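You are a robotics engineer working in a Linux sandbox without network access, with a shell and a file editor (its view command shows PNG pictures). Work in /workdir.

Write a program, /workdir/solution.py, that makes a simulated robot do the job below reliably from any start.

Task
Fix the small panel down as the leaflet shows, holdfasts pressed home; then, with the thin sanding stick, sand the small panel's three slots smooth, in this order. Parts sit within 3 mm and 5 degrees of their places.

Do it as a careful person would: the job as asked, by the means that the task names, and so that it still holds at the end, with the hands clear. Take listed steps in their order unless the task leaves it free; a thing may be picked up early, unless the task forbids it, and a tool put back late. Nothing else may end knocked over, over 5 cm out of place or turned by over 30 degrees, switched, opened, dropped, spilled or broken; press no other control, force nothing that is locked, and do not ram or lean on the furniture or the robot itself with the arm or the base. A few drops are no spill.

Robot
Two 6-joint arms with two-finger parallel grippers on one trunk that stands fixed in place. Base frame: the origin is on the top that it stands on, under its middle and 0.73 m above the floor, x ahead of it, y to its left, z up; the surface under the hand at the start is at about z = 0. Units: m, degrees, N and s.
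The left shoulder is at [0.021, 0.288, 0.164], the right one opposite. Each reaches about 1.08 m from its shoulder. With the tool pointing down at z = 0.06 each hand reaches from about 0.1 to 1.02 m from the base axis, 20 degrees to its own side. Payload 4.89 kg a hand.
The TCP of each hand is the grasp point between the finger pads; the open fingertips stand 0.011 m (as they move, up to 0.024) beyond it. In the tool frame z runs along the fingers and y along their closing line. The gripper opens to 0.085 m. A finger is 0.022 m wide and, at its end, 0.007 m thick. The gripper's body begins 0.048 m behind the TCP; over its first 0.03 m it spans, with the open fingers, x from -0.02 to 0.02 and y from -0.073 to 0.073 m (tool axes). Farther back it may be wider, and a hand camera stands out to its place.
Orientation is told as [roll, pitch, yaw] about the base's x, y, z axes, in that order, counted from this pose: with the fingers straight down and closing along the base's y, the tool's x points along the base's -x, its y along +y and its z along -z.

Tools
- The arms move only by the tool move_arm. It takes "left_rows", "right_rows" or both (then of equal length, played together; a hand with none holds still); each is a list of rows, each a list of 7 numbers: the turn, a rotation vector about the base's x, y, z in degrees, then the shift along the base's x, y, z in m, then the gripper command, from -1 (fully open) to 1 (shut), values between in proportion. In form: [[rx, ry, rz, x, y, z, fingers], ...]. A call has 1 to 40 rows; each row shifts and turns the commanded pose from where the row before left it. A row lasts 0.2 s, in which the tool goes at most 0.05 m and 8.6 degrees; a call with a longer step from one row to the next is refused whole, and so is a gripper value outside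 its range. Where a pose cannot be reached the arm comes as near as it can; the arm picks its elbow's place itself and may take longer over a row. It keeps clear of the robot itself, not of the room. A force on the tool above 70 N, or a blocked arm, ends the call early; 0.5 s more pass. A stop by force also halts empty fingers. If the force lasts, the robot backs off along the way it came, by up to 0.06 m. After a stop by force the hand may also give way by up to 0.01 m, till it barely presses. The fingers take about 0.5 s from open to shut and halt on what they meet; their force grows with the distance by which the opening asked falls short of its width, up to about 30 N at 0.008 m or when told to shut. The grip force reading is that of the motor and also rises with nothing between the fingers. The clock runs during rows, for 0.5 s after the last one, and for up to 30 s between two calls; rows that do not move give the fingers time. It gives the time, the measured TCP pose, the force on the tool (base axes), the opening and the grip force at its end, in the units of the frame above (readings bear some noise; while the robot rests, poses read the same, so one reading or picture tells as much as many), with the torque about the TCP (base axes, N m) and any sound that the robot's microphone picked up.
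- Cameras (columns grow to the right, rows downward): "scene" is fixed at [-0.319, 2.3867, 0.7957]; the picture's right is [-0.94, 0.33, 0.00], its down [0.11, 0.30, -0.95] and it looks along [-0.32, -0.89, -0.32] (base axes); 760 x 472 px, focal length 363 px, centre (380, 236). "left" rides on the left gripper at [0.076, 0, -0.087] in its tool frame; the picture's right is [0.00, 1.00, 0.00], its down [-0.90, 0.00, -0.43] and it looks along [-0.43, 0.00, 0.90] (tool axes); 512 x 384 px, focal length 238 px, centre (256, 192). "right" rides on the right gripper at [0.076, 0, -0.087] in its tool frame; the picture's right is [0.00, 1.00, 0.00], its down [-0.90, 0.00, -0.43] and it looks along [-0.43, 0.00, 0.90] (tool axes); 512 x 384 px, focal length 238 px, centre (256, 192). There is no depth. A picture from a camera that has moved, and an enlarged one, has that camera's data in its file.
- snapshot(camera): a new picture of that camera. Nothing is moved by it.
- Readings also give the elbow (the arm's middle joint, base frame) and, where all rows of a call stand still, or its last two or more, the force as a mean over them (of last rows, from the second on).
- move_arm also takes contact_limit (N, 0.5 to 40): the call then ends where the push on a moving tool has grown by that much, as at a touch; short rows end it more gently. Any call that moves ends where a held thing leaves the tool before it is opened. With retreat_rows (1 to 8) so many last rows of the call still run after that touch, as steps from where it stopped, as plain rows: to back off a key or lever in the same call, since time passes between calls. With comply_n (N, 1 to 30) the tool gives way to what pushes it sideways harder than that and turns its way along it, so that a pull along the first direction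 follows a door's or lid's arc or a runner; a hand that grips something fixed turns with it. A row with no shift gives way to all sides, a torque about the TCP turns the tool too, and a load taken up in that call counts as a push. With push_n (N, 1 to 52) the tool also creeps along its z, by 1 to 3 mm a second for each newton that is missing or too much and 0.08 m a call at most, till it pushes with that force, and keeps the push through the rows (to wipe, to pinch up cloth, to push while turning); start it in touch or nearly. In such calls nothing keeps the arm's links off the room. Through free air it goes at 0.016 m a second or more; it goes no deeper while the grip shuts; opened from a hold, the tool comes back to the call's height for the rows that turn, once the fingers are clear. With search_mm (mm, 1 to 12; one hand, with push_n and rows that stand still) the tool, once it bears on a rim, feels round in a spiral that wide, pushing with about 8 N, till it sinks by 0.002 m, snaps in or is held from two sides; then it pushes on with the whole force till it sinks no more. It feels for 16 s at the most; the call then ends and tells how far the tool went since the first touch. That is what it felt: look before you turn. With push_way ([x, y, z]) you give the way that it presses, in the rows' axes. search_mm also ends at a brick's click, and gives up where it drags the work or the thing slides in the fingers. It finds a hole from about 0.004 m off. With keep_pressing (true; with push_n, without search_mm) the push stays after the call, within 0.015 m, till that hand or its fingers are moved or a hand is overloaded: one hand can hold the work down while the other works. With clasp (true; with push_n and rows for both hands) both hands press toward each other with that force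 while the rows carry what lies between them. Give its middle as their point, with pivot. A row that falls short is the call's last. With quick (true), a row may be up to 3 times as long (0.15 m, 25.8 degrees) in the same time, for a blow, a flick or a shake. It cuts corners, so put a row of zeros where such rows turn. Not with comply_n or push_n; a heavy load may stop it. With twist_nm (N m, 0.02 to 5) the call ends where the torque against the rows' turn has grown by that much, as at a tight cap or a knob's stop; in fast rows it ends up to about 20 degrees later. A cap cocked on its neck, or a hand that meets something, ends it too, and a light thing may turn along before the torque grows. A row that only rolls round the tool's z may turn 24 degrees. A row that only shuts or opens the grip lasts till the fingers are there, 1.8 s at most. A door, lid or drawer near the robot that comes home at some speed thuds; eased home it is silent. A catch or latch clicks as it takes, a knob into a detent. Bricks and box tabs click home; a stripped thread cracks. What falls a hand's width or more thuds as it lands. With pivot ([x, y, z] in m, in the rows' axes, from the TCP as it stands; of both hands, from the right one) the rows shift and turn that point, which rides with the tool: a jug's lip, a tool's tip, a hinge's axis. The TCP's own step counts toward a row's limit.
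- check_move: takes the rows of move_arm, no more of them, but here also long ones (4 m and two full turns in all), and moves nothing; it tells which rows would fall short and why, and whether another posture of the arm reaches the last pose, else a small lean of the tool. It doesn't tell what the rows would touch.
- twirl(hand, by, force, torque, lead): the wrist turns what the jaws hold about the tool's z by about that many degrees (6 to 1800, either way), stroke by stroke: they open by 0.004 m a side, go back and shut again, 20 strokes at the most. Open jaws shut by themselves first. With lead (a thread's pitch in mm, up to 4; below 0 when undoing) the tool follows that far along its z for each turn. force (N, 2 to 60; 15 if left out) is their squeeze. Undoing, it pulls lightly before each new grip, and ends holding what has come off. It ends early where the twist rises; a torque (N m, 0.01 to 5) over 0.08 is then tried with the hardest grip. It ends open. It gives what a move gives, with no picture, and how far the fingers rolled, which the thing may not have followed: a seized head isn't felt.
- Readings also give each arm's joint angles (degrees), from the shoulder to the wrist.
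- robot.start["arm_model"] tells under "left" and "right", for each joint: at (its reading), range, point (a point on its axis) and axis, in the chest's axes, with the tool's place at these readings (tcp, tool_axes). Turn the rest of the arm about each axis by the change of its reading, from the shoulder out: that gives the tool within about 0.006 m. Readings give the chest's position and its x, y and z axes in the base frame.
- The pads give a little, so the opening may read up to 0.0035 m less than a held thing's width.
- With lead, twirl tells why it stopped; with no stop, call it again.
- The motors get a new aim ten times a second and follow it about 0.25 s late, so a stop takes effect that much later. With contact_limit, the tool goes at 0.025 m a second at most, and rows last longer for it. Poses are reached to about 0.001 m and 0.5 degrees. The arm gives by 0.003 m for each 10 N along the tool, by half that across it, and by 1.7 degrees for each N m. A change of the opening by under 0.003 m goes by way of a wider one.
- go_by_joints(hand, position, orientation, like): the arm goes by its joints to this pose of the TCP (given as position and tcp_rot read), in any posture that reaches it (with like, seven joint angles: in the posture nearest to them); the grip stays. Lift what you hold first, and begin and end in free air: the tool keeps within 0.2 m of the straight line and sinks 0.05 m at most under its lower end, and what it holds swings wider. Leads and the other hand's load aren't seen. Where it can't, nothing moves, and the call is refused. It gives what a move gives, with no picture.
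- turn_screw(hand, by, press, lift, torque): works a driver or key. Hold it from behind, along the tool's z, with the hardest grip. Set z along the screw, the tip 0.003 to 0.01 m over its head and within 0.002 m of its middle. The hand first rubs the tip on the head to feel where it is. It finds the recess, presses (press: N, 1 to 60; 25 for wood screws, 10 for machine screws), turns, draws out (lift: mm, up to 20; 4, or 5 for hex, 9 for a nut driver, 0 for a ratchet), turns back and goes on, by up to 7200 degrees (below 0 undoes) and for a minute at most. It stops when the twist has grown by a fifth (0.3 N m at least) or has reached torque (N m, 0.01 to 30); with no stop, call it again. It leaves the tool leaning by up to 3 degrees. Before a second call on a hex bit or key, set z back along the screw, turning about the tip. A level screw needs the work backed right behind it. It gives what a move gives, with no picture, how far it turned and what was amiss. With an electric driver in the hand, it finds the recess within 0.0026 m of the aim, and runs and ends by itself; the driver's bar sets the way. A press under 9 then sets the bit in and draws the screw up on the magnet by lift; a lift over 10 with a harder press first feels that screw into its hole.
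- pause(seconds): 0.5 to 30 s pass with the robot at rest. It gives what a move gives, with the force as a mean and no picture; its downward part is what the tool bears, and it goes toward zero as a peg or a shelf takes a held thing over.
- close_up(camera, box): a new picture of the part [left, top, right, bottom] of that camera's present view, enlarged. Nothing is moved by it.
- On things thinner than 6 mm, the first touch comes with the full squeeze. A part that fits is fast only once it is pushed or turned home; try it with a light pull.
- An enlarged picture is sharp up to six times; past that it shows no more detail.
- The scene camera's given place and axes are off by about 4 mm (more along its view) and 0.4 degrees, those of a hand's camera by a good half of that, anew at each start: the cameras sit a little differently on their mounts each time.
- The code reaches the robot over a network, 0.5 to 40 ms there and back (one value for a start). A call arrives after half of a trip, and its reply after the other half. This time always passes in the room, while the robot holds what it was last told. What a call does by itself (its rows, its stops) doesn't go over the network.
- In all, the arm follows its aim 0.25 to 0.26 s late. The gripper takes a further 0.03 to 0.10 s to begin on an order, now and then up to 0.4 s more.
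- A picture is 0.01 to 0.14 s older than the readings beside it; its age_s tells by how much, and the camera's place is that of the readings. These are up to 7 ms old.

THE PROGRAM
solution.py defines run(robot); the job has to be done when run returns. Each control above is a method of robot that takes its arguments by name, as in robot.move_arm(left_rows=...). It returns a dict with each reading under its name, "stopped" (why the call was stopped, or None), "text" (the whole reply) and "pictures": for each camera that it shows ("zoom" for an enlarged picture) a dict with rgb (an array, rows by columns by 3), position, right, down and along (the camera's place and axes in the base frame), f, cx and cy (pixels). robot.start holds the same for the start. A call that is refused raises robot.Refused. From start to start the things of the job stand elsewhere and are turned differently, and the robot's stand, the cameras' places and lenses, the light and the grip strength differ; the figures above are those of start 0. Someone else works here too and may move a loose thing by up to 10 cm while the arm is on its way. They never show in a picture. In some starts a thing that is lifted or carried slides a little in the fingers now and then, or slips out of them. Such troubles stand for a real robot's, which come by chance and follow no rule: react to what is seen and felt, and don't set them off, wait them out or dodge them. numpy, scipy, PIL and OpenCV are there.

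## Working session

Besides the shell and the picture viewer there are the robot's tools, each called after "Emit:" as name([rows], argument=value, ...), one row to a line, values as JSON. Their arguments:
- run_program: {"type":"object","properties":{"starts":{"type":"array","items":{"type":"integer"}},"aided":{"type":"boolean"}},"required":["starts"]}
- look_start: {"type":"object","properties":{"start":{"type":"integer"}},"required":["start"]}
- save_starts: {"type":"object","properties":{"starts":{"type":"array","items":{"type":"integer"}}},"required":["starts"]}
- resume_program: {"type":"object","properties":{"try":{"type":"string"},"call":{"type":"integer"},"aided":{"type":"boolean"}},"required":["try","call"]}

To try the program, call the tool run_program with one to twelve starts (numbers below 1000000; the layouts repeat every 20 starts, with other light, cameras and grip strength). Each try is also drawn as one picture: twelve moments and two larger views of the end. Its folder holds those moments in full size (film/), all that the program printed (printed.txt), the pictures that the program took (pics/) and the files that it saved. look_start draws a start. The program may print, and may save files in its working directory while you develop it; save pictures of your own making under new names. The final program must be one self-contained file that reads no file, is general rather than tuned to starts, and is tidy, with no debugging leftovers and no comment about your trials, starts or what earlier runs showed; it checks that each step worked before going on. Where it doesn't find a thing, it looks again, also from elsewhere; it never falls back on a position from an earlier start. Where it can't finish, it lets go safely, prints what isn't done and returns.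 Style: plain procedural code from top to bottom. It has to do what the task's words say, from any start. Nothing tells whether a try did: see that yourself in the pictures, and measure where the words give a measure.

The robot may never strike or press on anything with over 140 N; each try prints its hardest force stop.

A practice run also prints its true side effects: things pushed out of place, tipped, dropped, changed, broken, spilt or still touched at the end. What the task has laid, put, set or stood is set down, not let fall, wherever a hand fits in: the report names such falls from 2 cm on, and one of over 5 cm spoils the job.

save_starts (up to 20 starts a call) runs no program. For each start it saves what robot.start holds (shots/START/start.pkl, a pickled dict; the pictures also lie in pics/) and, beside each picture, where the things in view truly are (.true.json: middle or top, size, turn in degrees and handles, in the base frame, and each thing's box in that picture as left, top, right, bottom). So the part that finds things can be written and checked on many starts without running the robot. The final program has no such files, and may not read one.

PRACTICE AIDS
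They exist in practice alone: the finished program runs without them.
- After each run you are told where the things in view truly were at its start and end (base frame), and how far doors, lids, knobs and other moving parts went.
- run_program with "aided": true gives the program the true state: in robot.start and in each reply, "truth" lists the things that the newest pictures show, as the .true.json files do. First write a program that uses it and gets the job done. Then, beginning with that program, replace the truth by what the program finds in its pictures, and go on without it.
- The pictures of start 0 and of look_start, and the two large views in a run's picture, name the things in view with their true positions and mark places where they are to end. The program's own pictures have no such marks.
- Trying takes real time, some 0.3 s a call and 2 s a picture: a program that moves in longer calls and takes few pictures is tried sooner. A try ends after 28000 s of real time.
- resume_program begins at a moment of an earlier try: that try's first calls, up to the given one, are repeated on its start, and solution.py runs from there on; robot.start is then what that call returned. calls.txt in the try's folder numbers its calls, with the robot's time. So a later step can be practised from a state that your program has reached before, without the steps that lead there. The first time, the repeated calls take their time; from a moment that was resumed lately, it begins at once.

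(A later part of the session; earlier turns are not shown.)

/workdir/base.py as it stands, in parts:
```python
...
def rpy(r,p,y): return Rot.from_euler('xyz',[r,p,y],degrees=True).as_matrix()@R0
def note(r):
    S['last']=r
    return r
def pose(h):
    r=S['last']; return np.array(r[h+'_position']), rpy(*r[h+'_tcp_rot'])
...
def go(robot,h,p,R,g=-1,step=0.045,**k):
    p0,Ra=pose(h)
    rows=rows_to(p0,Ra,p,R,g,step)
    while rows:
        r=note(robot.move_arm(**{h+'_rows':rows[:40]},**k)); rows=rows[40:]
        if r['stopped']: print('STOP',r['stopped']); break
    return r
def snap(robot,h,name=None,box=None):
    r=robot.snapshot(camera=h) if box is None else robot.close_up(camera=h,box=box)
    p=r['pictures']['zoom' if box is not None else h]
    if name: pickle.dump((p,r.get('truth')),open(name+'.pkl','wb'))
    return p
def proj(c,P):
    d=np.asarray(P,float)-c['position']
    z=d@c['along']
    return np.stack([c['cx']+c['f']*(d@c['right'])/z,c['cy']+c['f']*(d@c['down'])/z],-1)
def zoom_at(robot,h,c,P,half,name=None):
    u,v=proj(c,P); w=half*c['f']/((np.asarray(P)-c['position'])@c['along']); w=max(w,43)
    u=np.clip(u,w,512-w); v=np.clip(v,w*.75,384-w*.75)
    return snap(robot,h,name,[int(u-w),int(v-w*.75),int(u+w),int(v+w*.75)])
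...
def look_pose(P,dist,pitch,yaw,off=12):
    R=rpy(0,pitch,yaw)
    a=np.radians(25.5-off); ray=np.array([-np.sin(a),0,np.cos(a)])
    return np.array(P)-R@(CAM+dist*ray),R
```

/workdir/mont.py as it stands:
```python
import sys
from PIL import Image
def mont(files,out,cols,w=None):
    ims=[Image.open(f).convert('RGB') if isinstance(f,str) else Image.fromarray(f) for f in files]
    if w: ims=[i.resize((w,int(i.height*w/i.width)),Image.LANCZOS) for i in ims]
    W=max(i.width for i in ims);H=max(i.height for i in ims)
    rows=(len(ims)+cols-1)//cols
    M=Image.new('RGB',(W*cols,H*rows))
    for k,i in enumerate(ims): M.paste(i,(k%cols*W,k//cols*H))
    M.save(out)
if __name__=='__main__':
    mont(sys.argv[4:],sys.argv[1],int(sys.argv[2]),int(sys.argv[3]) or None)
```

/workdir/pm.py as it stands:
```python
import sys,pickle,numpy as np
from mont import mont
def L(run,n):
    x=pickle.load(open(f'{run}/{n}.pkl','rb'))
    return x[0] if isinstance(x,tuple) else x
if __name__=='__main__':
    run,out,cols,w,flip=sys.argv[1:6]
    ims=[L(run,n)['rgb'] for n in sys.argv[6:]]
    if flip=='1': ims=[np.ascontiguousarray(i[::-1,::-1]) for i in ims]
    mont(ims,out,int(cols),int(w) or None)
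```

View /workdir/v/a.png

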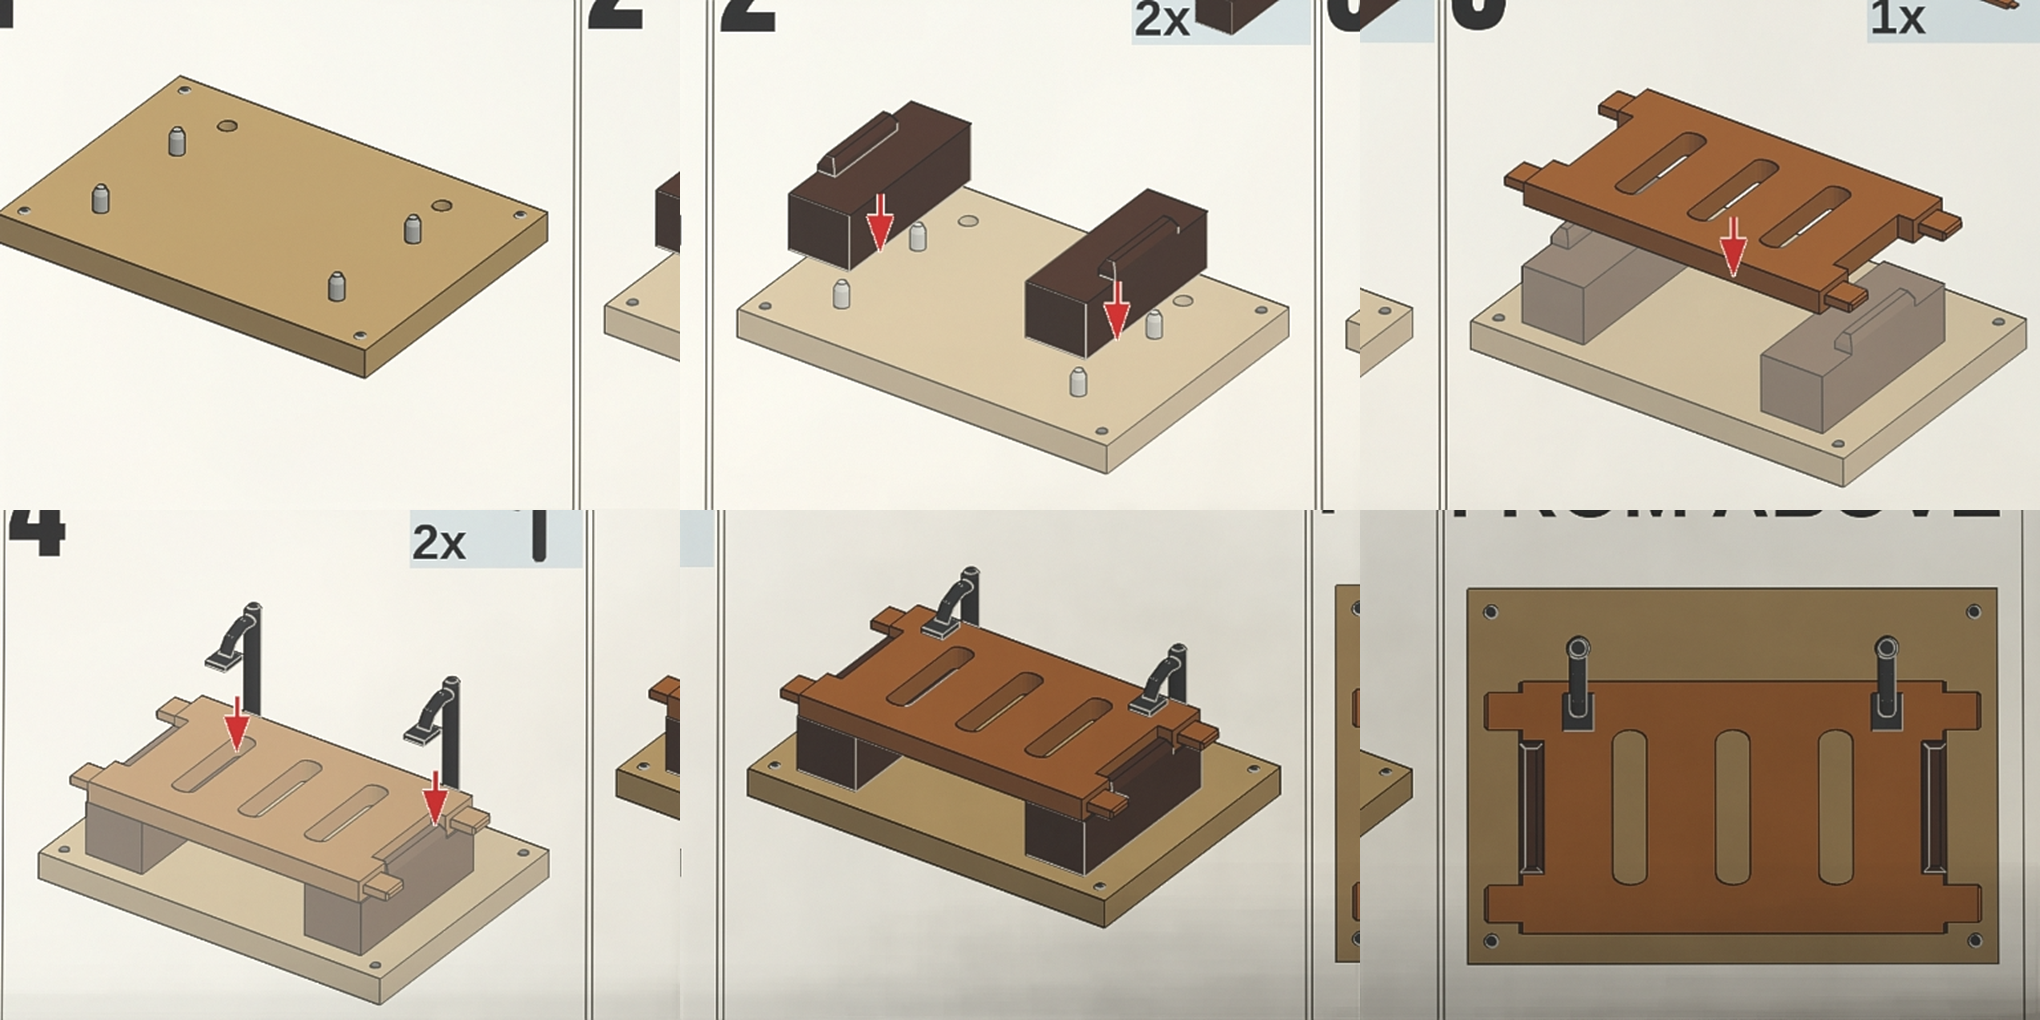

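View /workdir/v/b.png

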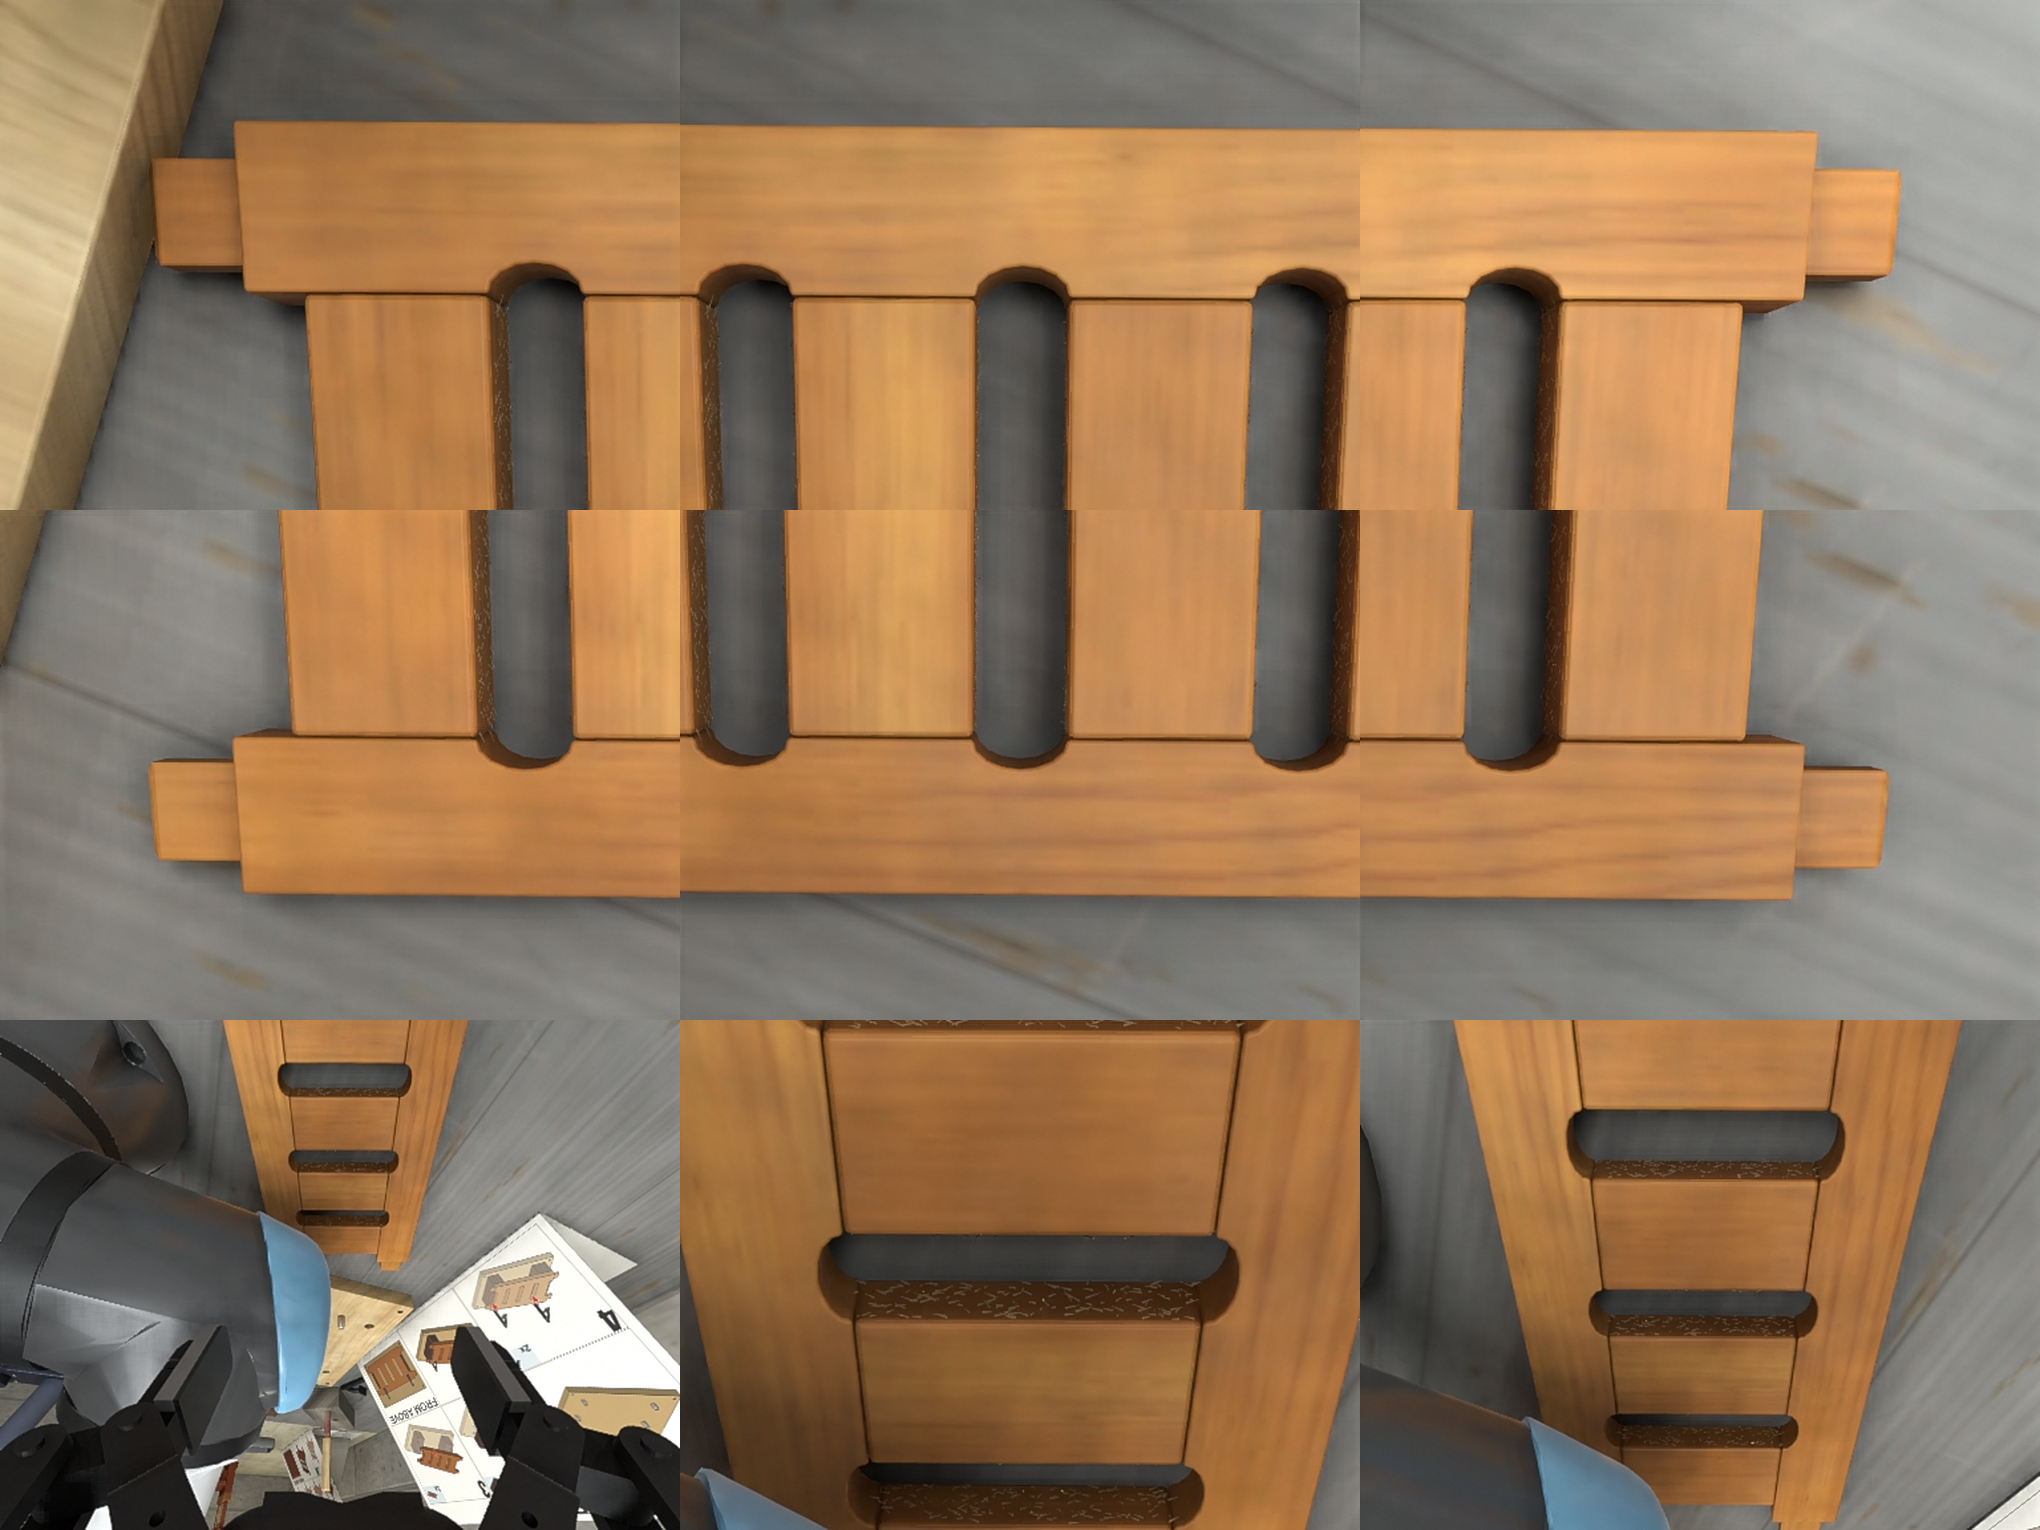

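View /workdir/v/c.png

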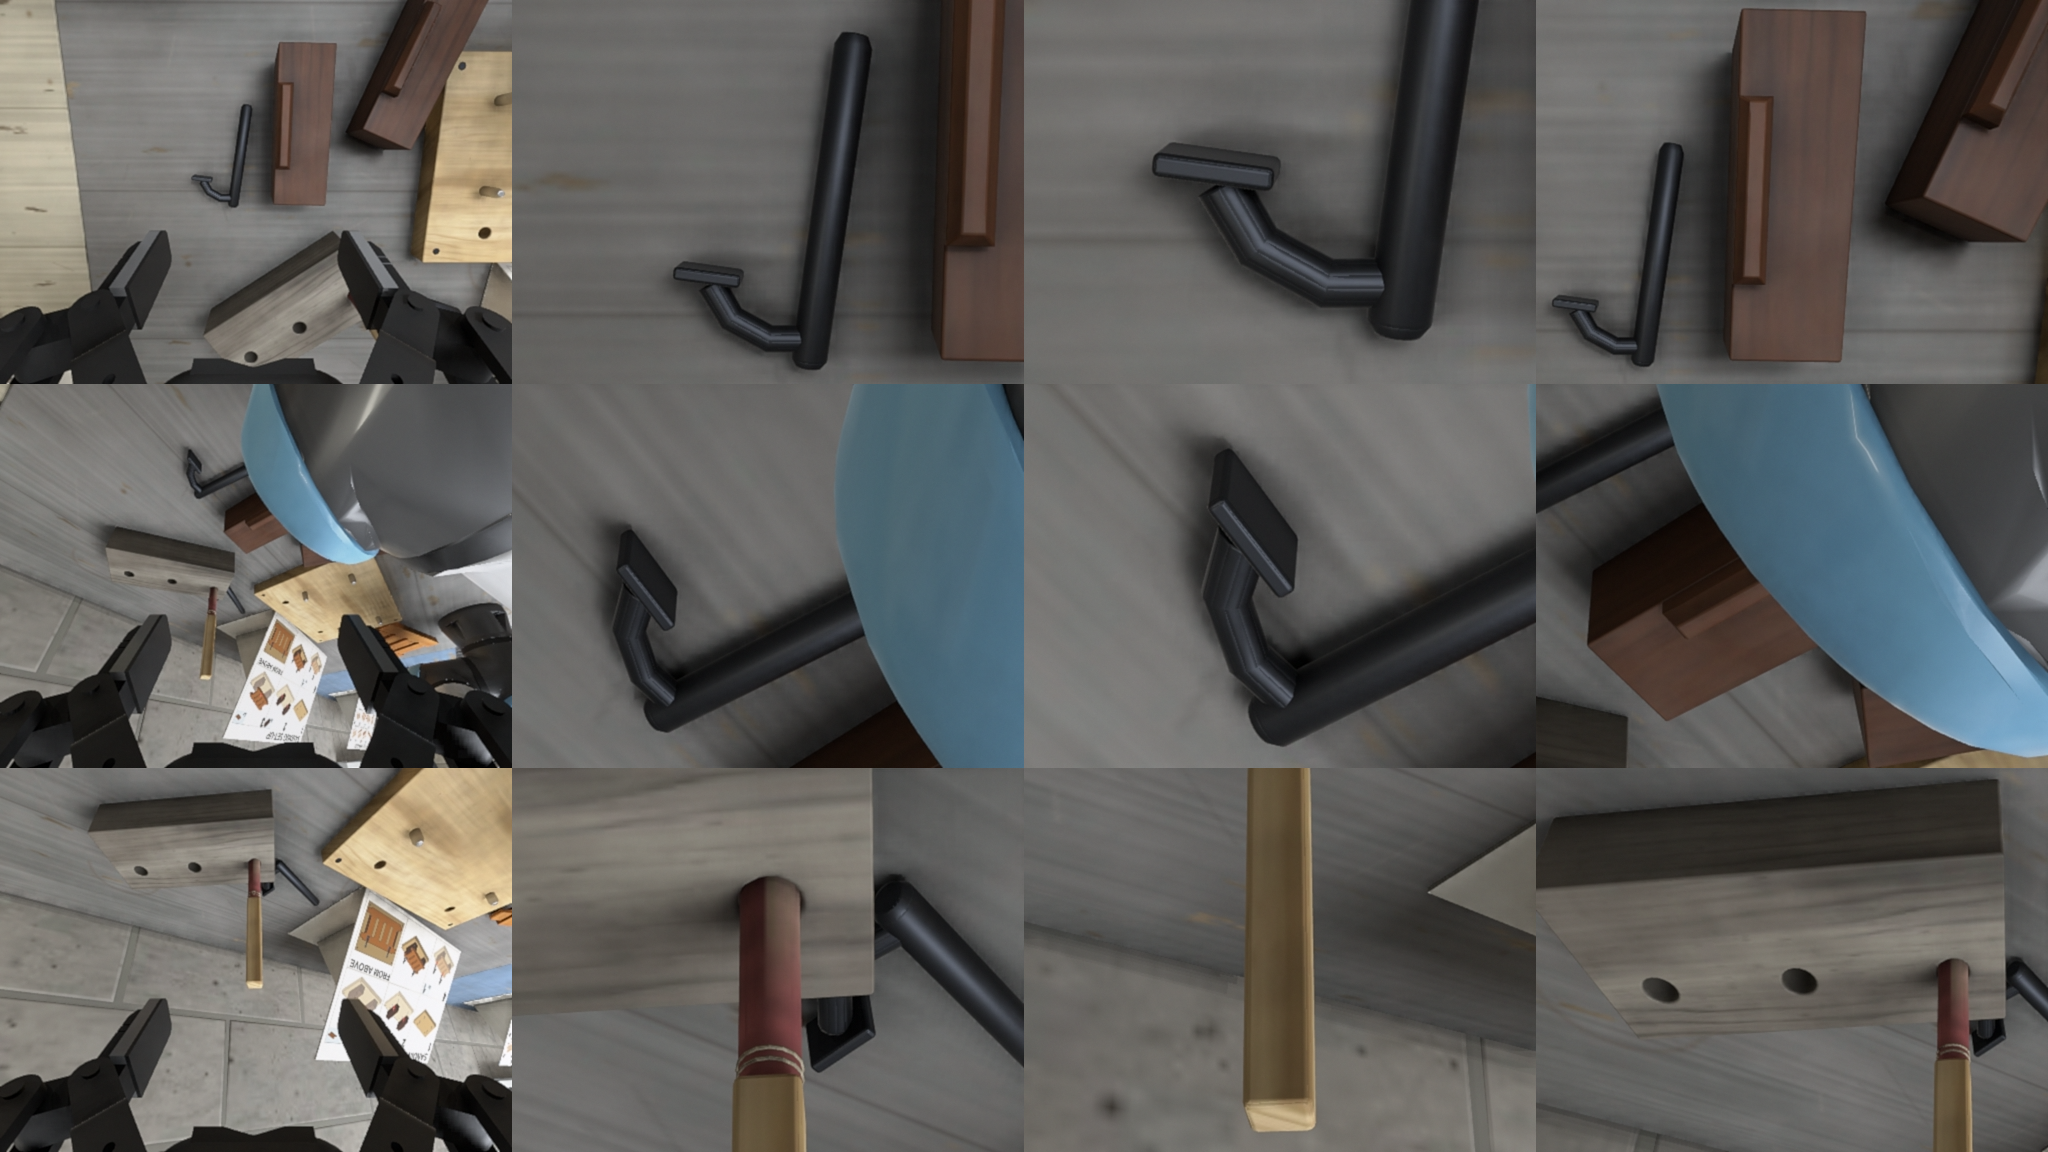

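```bash
cd /workdir; cat > rect.py <<'E'
import numpy as np, cv2
from base import proj
from pm import L
def rectify(cams,C,yaw,z,hx,hy,res,grid=0.01):
    a=np.radians(yaw); ex=np.array([np.cos(a),np.sin(a),0]); ey=np.array([-np.sin(a),np.cos(a),0])
    xs=np.arange(-hx,hx,res); ys=np.arange(hy,-hy,-res)
    P=np.array([C[0],C[1],z])+xs[None,:,None]*ex+ys[:,None,None]*ey
    out=np.zeros((len(ys),len(xs),3),np.uint8)
    for c in cams:
        uv=proj(c,P).astype(np.float32)
        im=cv2.remap(c['rgb'],uv[...,0]-.5,uv[...,1]-.5,cv2.INTER_CUBIC)
        m=(uv[...,0]>2)&(uv[...,0]<510)&(uv[...,1]>2)&(uv[...,1]<382)
        out[m]=im[m]
    if grid:
        for k in range(-int(hx/grid),int(hx/grid)+1):
            x=int(round((k*grid+hx)/res))
            if x<len(xs): out[::4,x]=(0,255,0) if k%5==0 else (0,160,255); cv2.putText(out,str(int(round(k*grid*1000))),(x+2,12),0,0.4,(255,255,0))
        for k in range(-int(hy/grid),int(hy/grid)+1):
            y=int(round((hy-k*grid)/res))
            if y<len(ys): out[y,::4]=(0,255,0) if k%5==0 else (0,160,255); cv2.putText(out,str(int(round(k*grid*1000))),(2,y-2),0,0.4,(255,255,0))
    return out
E
python3 - <<'E'
from rect import *
from PIL import Image
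R='runs/003_start0'
Image.fromarray(rectify([L(R,'top0_%d'%k) for k in range(6)],[0.271,0.441],-68,0.02,0.17,0.09,0.0002)).save('v/a.png')
Image.fromarray(rectify([L(R,'top1')]+[L(R,'top1_%d'%k) for k in range(6)],[0.33,0.105],-90,0.025,0.19,0.14,0.00022)).save('v/b.png')
a=rectify([L(R,'hb1')],[0.324,-0.32],-9,0.008,0.07,0.04,0.0001)
Image.fromarray(a).save('v/c.png')
E
```

```text
(no output)
```

View /workdir/v/a.png

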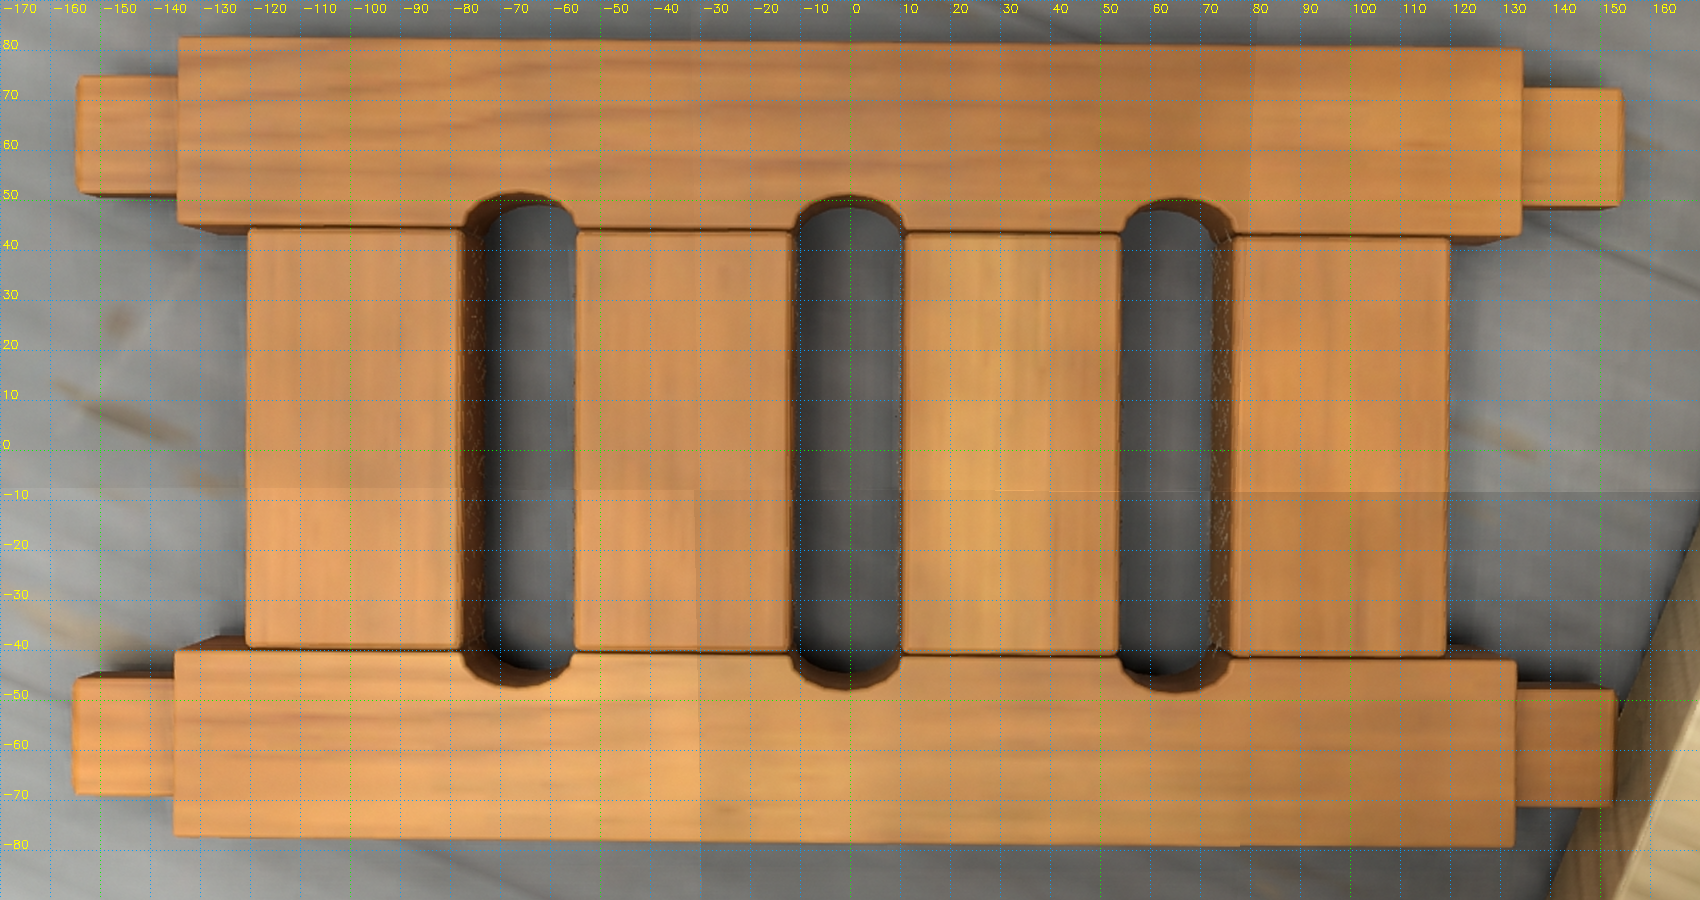

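View /workdir/v/b.png

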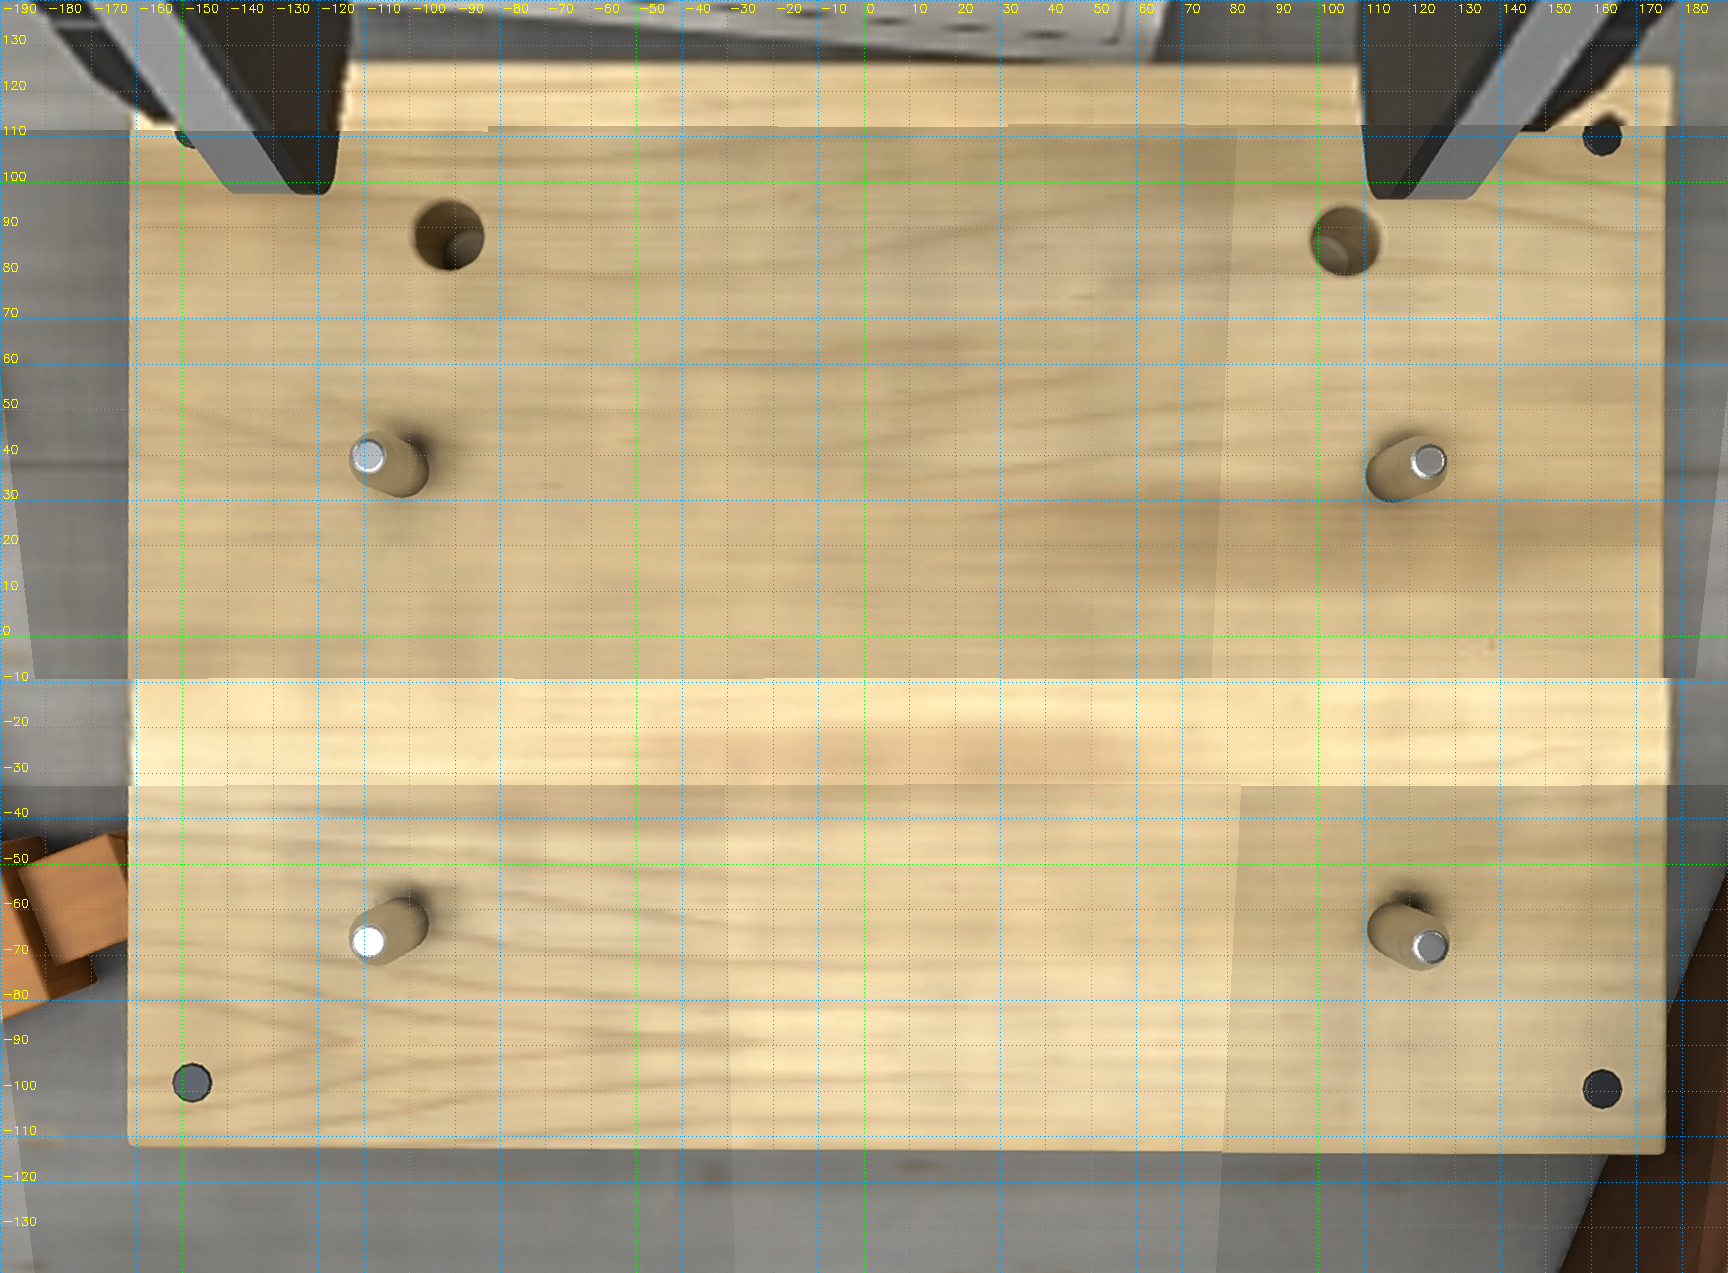

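View /workdir/v/c.png

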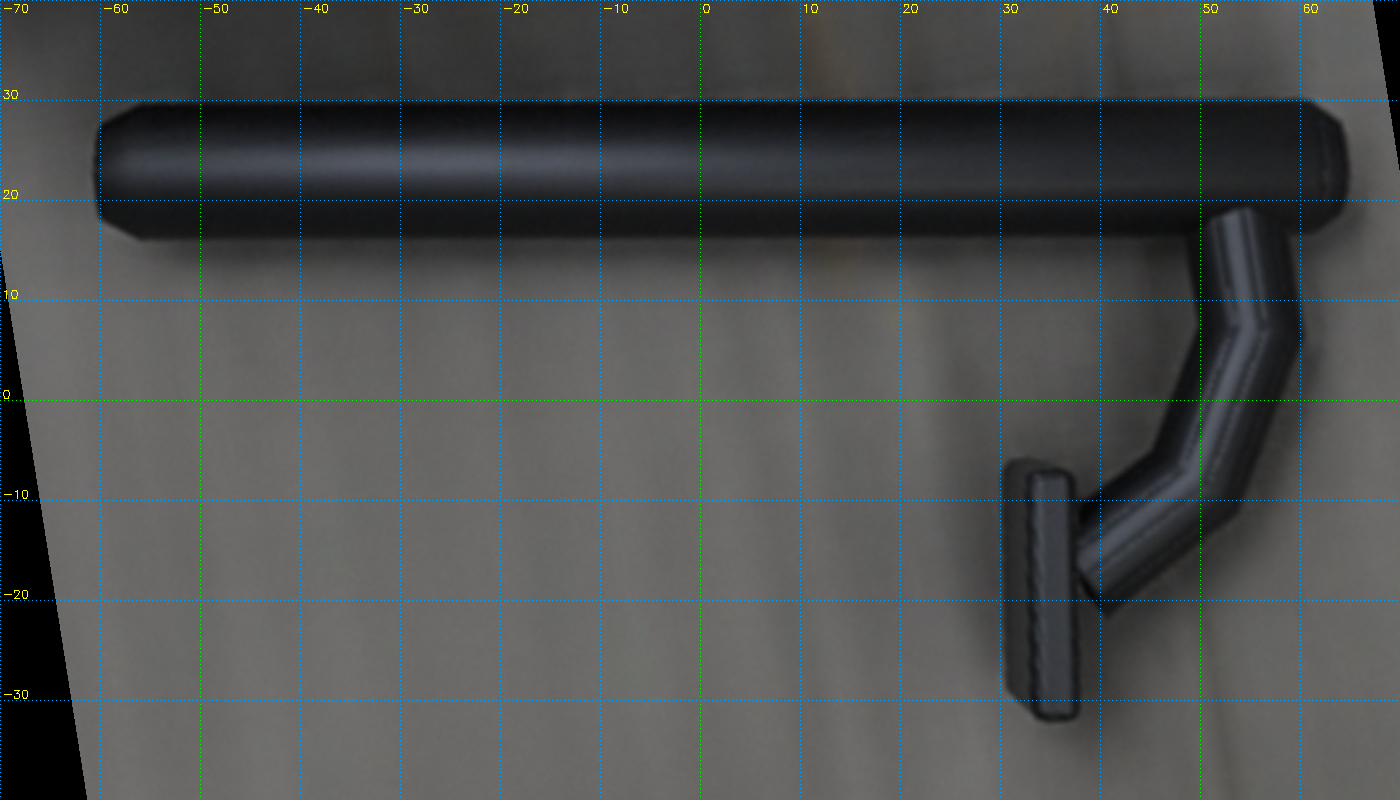

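```bash
cd /workdir
cp base.py solution.py; cat >> solution.py <<'E'
def run(robot):
    note(robot.start)
    for h in ('left','right'):
        p,R=pose(h); go(robot,h,[p[0],p[1],0.40],R)
    go(robot,'right',[0.33,-0.2,0.25],rpy(0,0,0))
    # left camera looks along -y
    R=rpy(0,-60,-90); 
    go(robot,'left',[0.33,0.2,0.38],rpy(0,0,-90))
    r=go(robot,'left',[0.33,0.10,0.36],R)
    print(r['text'])
    for yaw in (0,90):
        for g in (-1,-0.3,0.3,0.7):
            r=go(robot,'right',[0.33,-0.2,0.25],rpy(0,0,yaw),g)
            r=note(robot.move_arm(right_rows=[[0]*6+[g]]*3))
            print(g,r['right_grip_width'],r['right_joint angles'])
            c=snap(robot,'left','g%d_%d'%(yaw,g*10)) if g==-1 else c
            z=zoom_at(robot,'left',c,[0.33,-0.2,0.32],0.15)
            pickle.dump((z,pose('right')),open('z%d_%d.pkl'%(yaw,g*10),'wb'))
            if yaw==0: snap(robot,'right','own%d'%(g*10))
            if yaw==90: break
    go(robot,'left',[0.33,0.2,0.38],rpy(0,0,-90))
    go(robot,'right',[0.35,-0.45,0.35],rpy(0,0,0))
    for i,(d,pitch,yaw) in enumerate([(0.33,15,0),(0.33,10,-80),(0.33,10,80),(0.26,0,0)]):
        p,R=look_pose([0.335,0.098,0.025],d,pitch,yaw)
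        go(robot,'left',p+[0,0,0.06],R); r=go(robot,'left',p,R)
        print(r['left_joint angles'],p,r['left_position'],r['left_tcp_rot'])
        c=snap(robot,'left','cal%d'%i)
        for k,b in enumerate([[0,40,256,232],[256,40,512,232]]): snap(robot,'left','cal%d_%d'%(i,k),b)
    print(robot.check_move(left_rows=[[0,0,0,-0.3,0.2,-0.1,-1]]))
    print(robot.check_move(right_rows=[[0,0,0,0.117-0.35,-0.264+0.45,0,-1],[0,0,0,0,0,-0.3,-1]])['text'])
    print(robot.check_move(right_rows=[[0,0,0,0.0,0.6,-0.1,-1]])['text'])
E
```

```text
(no output)
```

Emit:
run_program(starts=[0])

```text
start 0: the program ran to its end; ended at 46 s after 51 calls; force stops 0; side effects: none; picture: runs/004_start0/film.png
truly, at the start (base frame, m): bearer block middle [0.234, -0.114, 0.032], turned -112.0 degrees; bearer block middle [0.297, -0.23, 0.032], turned -91.0 degrees; small panel middle [0.271, 0.441, 0.01], turned -68.0 degrees; holdfast middle [0.539, -0.067, 0.009], turned 161.0 degrees; holdfast middle [0.324, -0.32, 0.009], turned -99.0 degrees; thin sanding stick middle [0.482, -0.165, 0.108], turned -132.0 degrees; leaflet middle [0.576, 0.24, 0.133], turned -95.0 degrees; tool stand middle [0.515, -0.233, 0.025], turned -55.0 degrees; leaflet middle [0.644, -0.725, 0.133], turned -90.0 degrees
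truly, at the end (base frame, m): bearer block middle [0.234, -0.114, 0.032], turned -112.0 degrees; bearer block middle [0.297, -0.23, 0.032], turned -91.0 degrees; small panel middle [0.271, 0.441, 0.01], turned -68.0 degrees; holdfast middle [0.539, -0.067, 0.009], turned 161.0 degrees; holdfast middle [0.324, -0.32, 0.009], turned -99.0 degrees; thin sanding stick middle [0.482, -0.165, 0.108], turned -132.0 degrees; leaflet middle [0.576, 0.24, 0.133], turned -95.0 degrees; tool stand middle [0.515, -0.233, 0.025], turned -55.0 degrees
clock: 9.9
left_position: [0.33, 0.099, 0.3598]
left_tcp_rot: [-0.2, -59.7, -89.5]
left_contact_force: [-0.7, -0.4, -0.3]
left_wrist_torque: [0.02, -0.03, 0.02]
left_grip_width: 0.085
left_finger_force: 0.0
left_joint angles: [-4.8, -32.9, 0.0, 126.6, 85.9, 30.6, -98.8]
left_elbow: [-0.1699, 0.3951, 0.5211]
right_position: [0.329, -0.1997, 0.2515]
right_tcp_rot: [0.0, 0.0, 0.0]
right_contact_force: [-0.6, -0.1, 0.4]
right_wrist_torque: [-0.02, 0.01, 0.0]
right_grip_width: 0.0851
right_finger_force: 0.1
right_joint angles: [16.7, -23.0, 0.0, 122.1, 99.0, 90.0, 16.7]
right_elbow: [-0.0998, -0.4589, 0.5557]
left joints allow a turn about the tool's z of: [70.0, -270.0]
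chest position: [-0.0001, 0.0001, 0.164]
chest axes: [[1.0, 0.0, 0.0], [0.0, 1.0, 0.0], [0.0, 0.0, 1.0]]
-1 0.0851 [16.6, -22.9, 0.0, 122.2, 99.2, 90.0, 16.6]
-0.3 0.0553 [16.6, -22.9, 0.0, 122.3, 99.4, 90.0, 16.6]
0.3 0.03 [16.6, -22.9, 0.0, 122.3, 99.4, 90.0, 16.6]
0.7 0.013 [16.4, -22.8, 0.0, 122.3, 99.4, 90.0, 16.5]
-1 0.0852 [16.4, -23.0, 0.0, 122.1, 99.0, 89.9, -73.7]
[23.9, 1.8, 0.0, 100.1, 87.9, 84.0, 23.3] [0.3945315  0.098      0.25118112] [0.3943, 0.0978, 0.2502] [0.1, 15.2, 0.2]
[38.6, -0.7, 0.0, 103.0, 94.8, 96.6, -40.5] [0.34187508 0.05900951 0.25550895] [0.3421, 0.0589, 0.2545] [0.1, 9.9, -79.5]
[19.1, -18.1, 0.0, 119.3, 102.8, 80.3, 99.4] [0.34187508 0.13699049 0.25550895] [0.3422, 0.1378, 0.2556] [0.1, 9.8, 80.2]
[29.9, -6.5, 0.0, 119.7, 113.1, 90.0, 29.8] [0.35030421 0.098      0.19081618] [0.3501, 0.0982, 0.1897] [0.0, 0.1, -0.1]
{'stopped': None, 'text': "left hand would fall short: row 1 (row 1: the arm would meet the robot's body; short by 0.123 m and 0.0 degrees; no clear posture reaches the last pose from here)", 'left hand would fall short': "row 1 (row 1: the arm would meet the robot's body; short by 0.123 m and 0.0 degrees; no clear posture reaches the last pose from here)", 'pictures': {}}
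right hand would fall short: row 2 (row 2: the arm would meet the robot's body; short by 0.15 m and 0.0 degrees; no clear posture reaches the last pose from here; it does with the tool turned by [-30.0, 0.0, 0.0] degrees about the base axes)
right hand would fall short: row 1 (row 1: the arm would meet the other arm; short by 0.135 m and 0.0 degrees; no clear posture reaches the last pose from here)
```

```bash
cd /workdir; python3 - <<'E'
import pickle,numpy as np,cv2
from base import proj
from mont import mont
from pm import L
R='runs/004_start0'
ims=[]
for n in ['z0_-10','z90_-10','z0_-3','z0_3']:
    z,(p,Rm)=pickle.load(open(f'{R}/{n}.pkl','rb'))
    ax=1 if '90' in n else 0
    a=np.arange(-0.12,0.12,0.0003); b=np.arange(-0.19,0.03,0.0003)
    P=p+a[None,:,None]*Rm[:,ax]+b[:,None,None]*Rm[:,2]
    uv=proj(z,P).astype(np.float32); im=cv2.remap(z['rgb'],uv[...,0]-.5,uv[...,1]-.5,cv2.INTER_CUBIC)
    im=(255*(im/255.)**0.6).astype(np.uint8)
    for k in range(-10,12,2): x=int((k*.01+.12)/.0003); im[::4,x]=(0,255,0); cv2.putText(im,str(k*10),(x,12),0,.45,(255,255,0))
    for k in range(-18,3,2): y=int((k*.01+.19)/.0003); im[y,::4]=(0,255,0); cv2.putText(im,str(k*10),(0,y),0,.45,(255,255,0))
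    ims.append(im)
mont(ims[:2],'v/a.png',2)
mont([L(R,n)['rgb'] for n in ['g0_-10','g90_-10','own-10','own-3','own3','own7','cal1','cal2']],'v/b.png',4)
E
```

```text
(no output)
```

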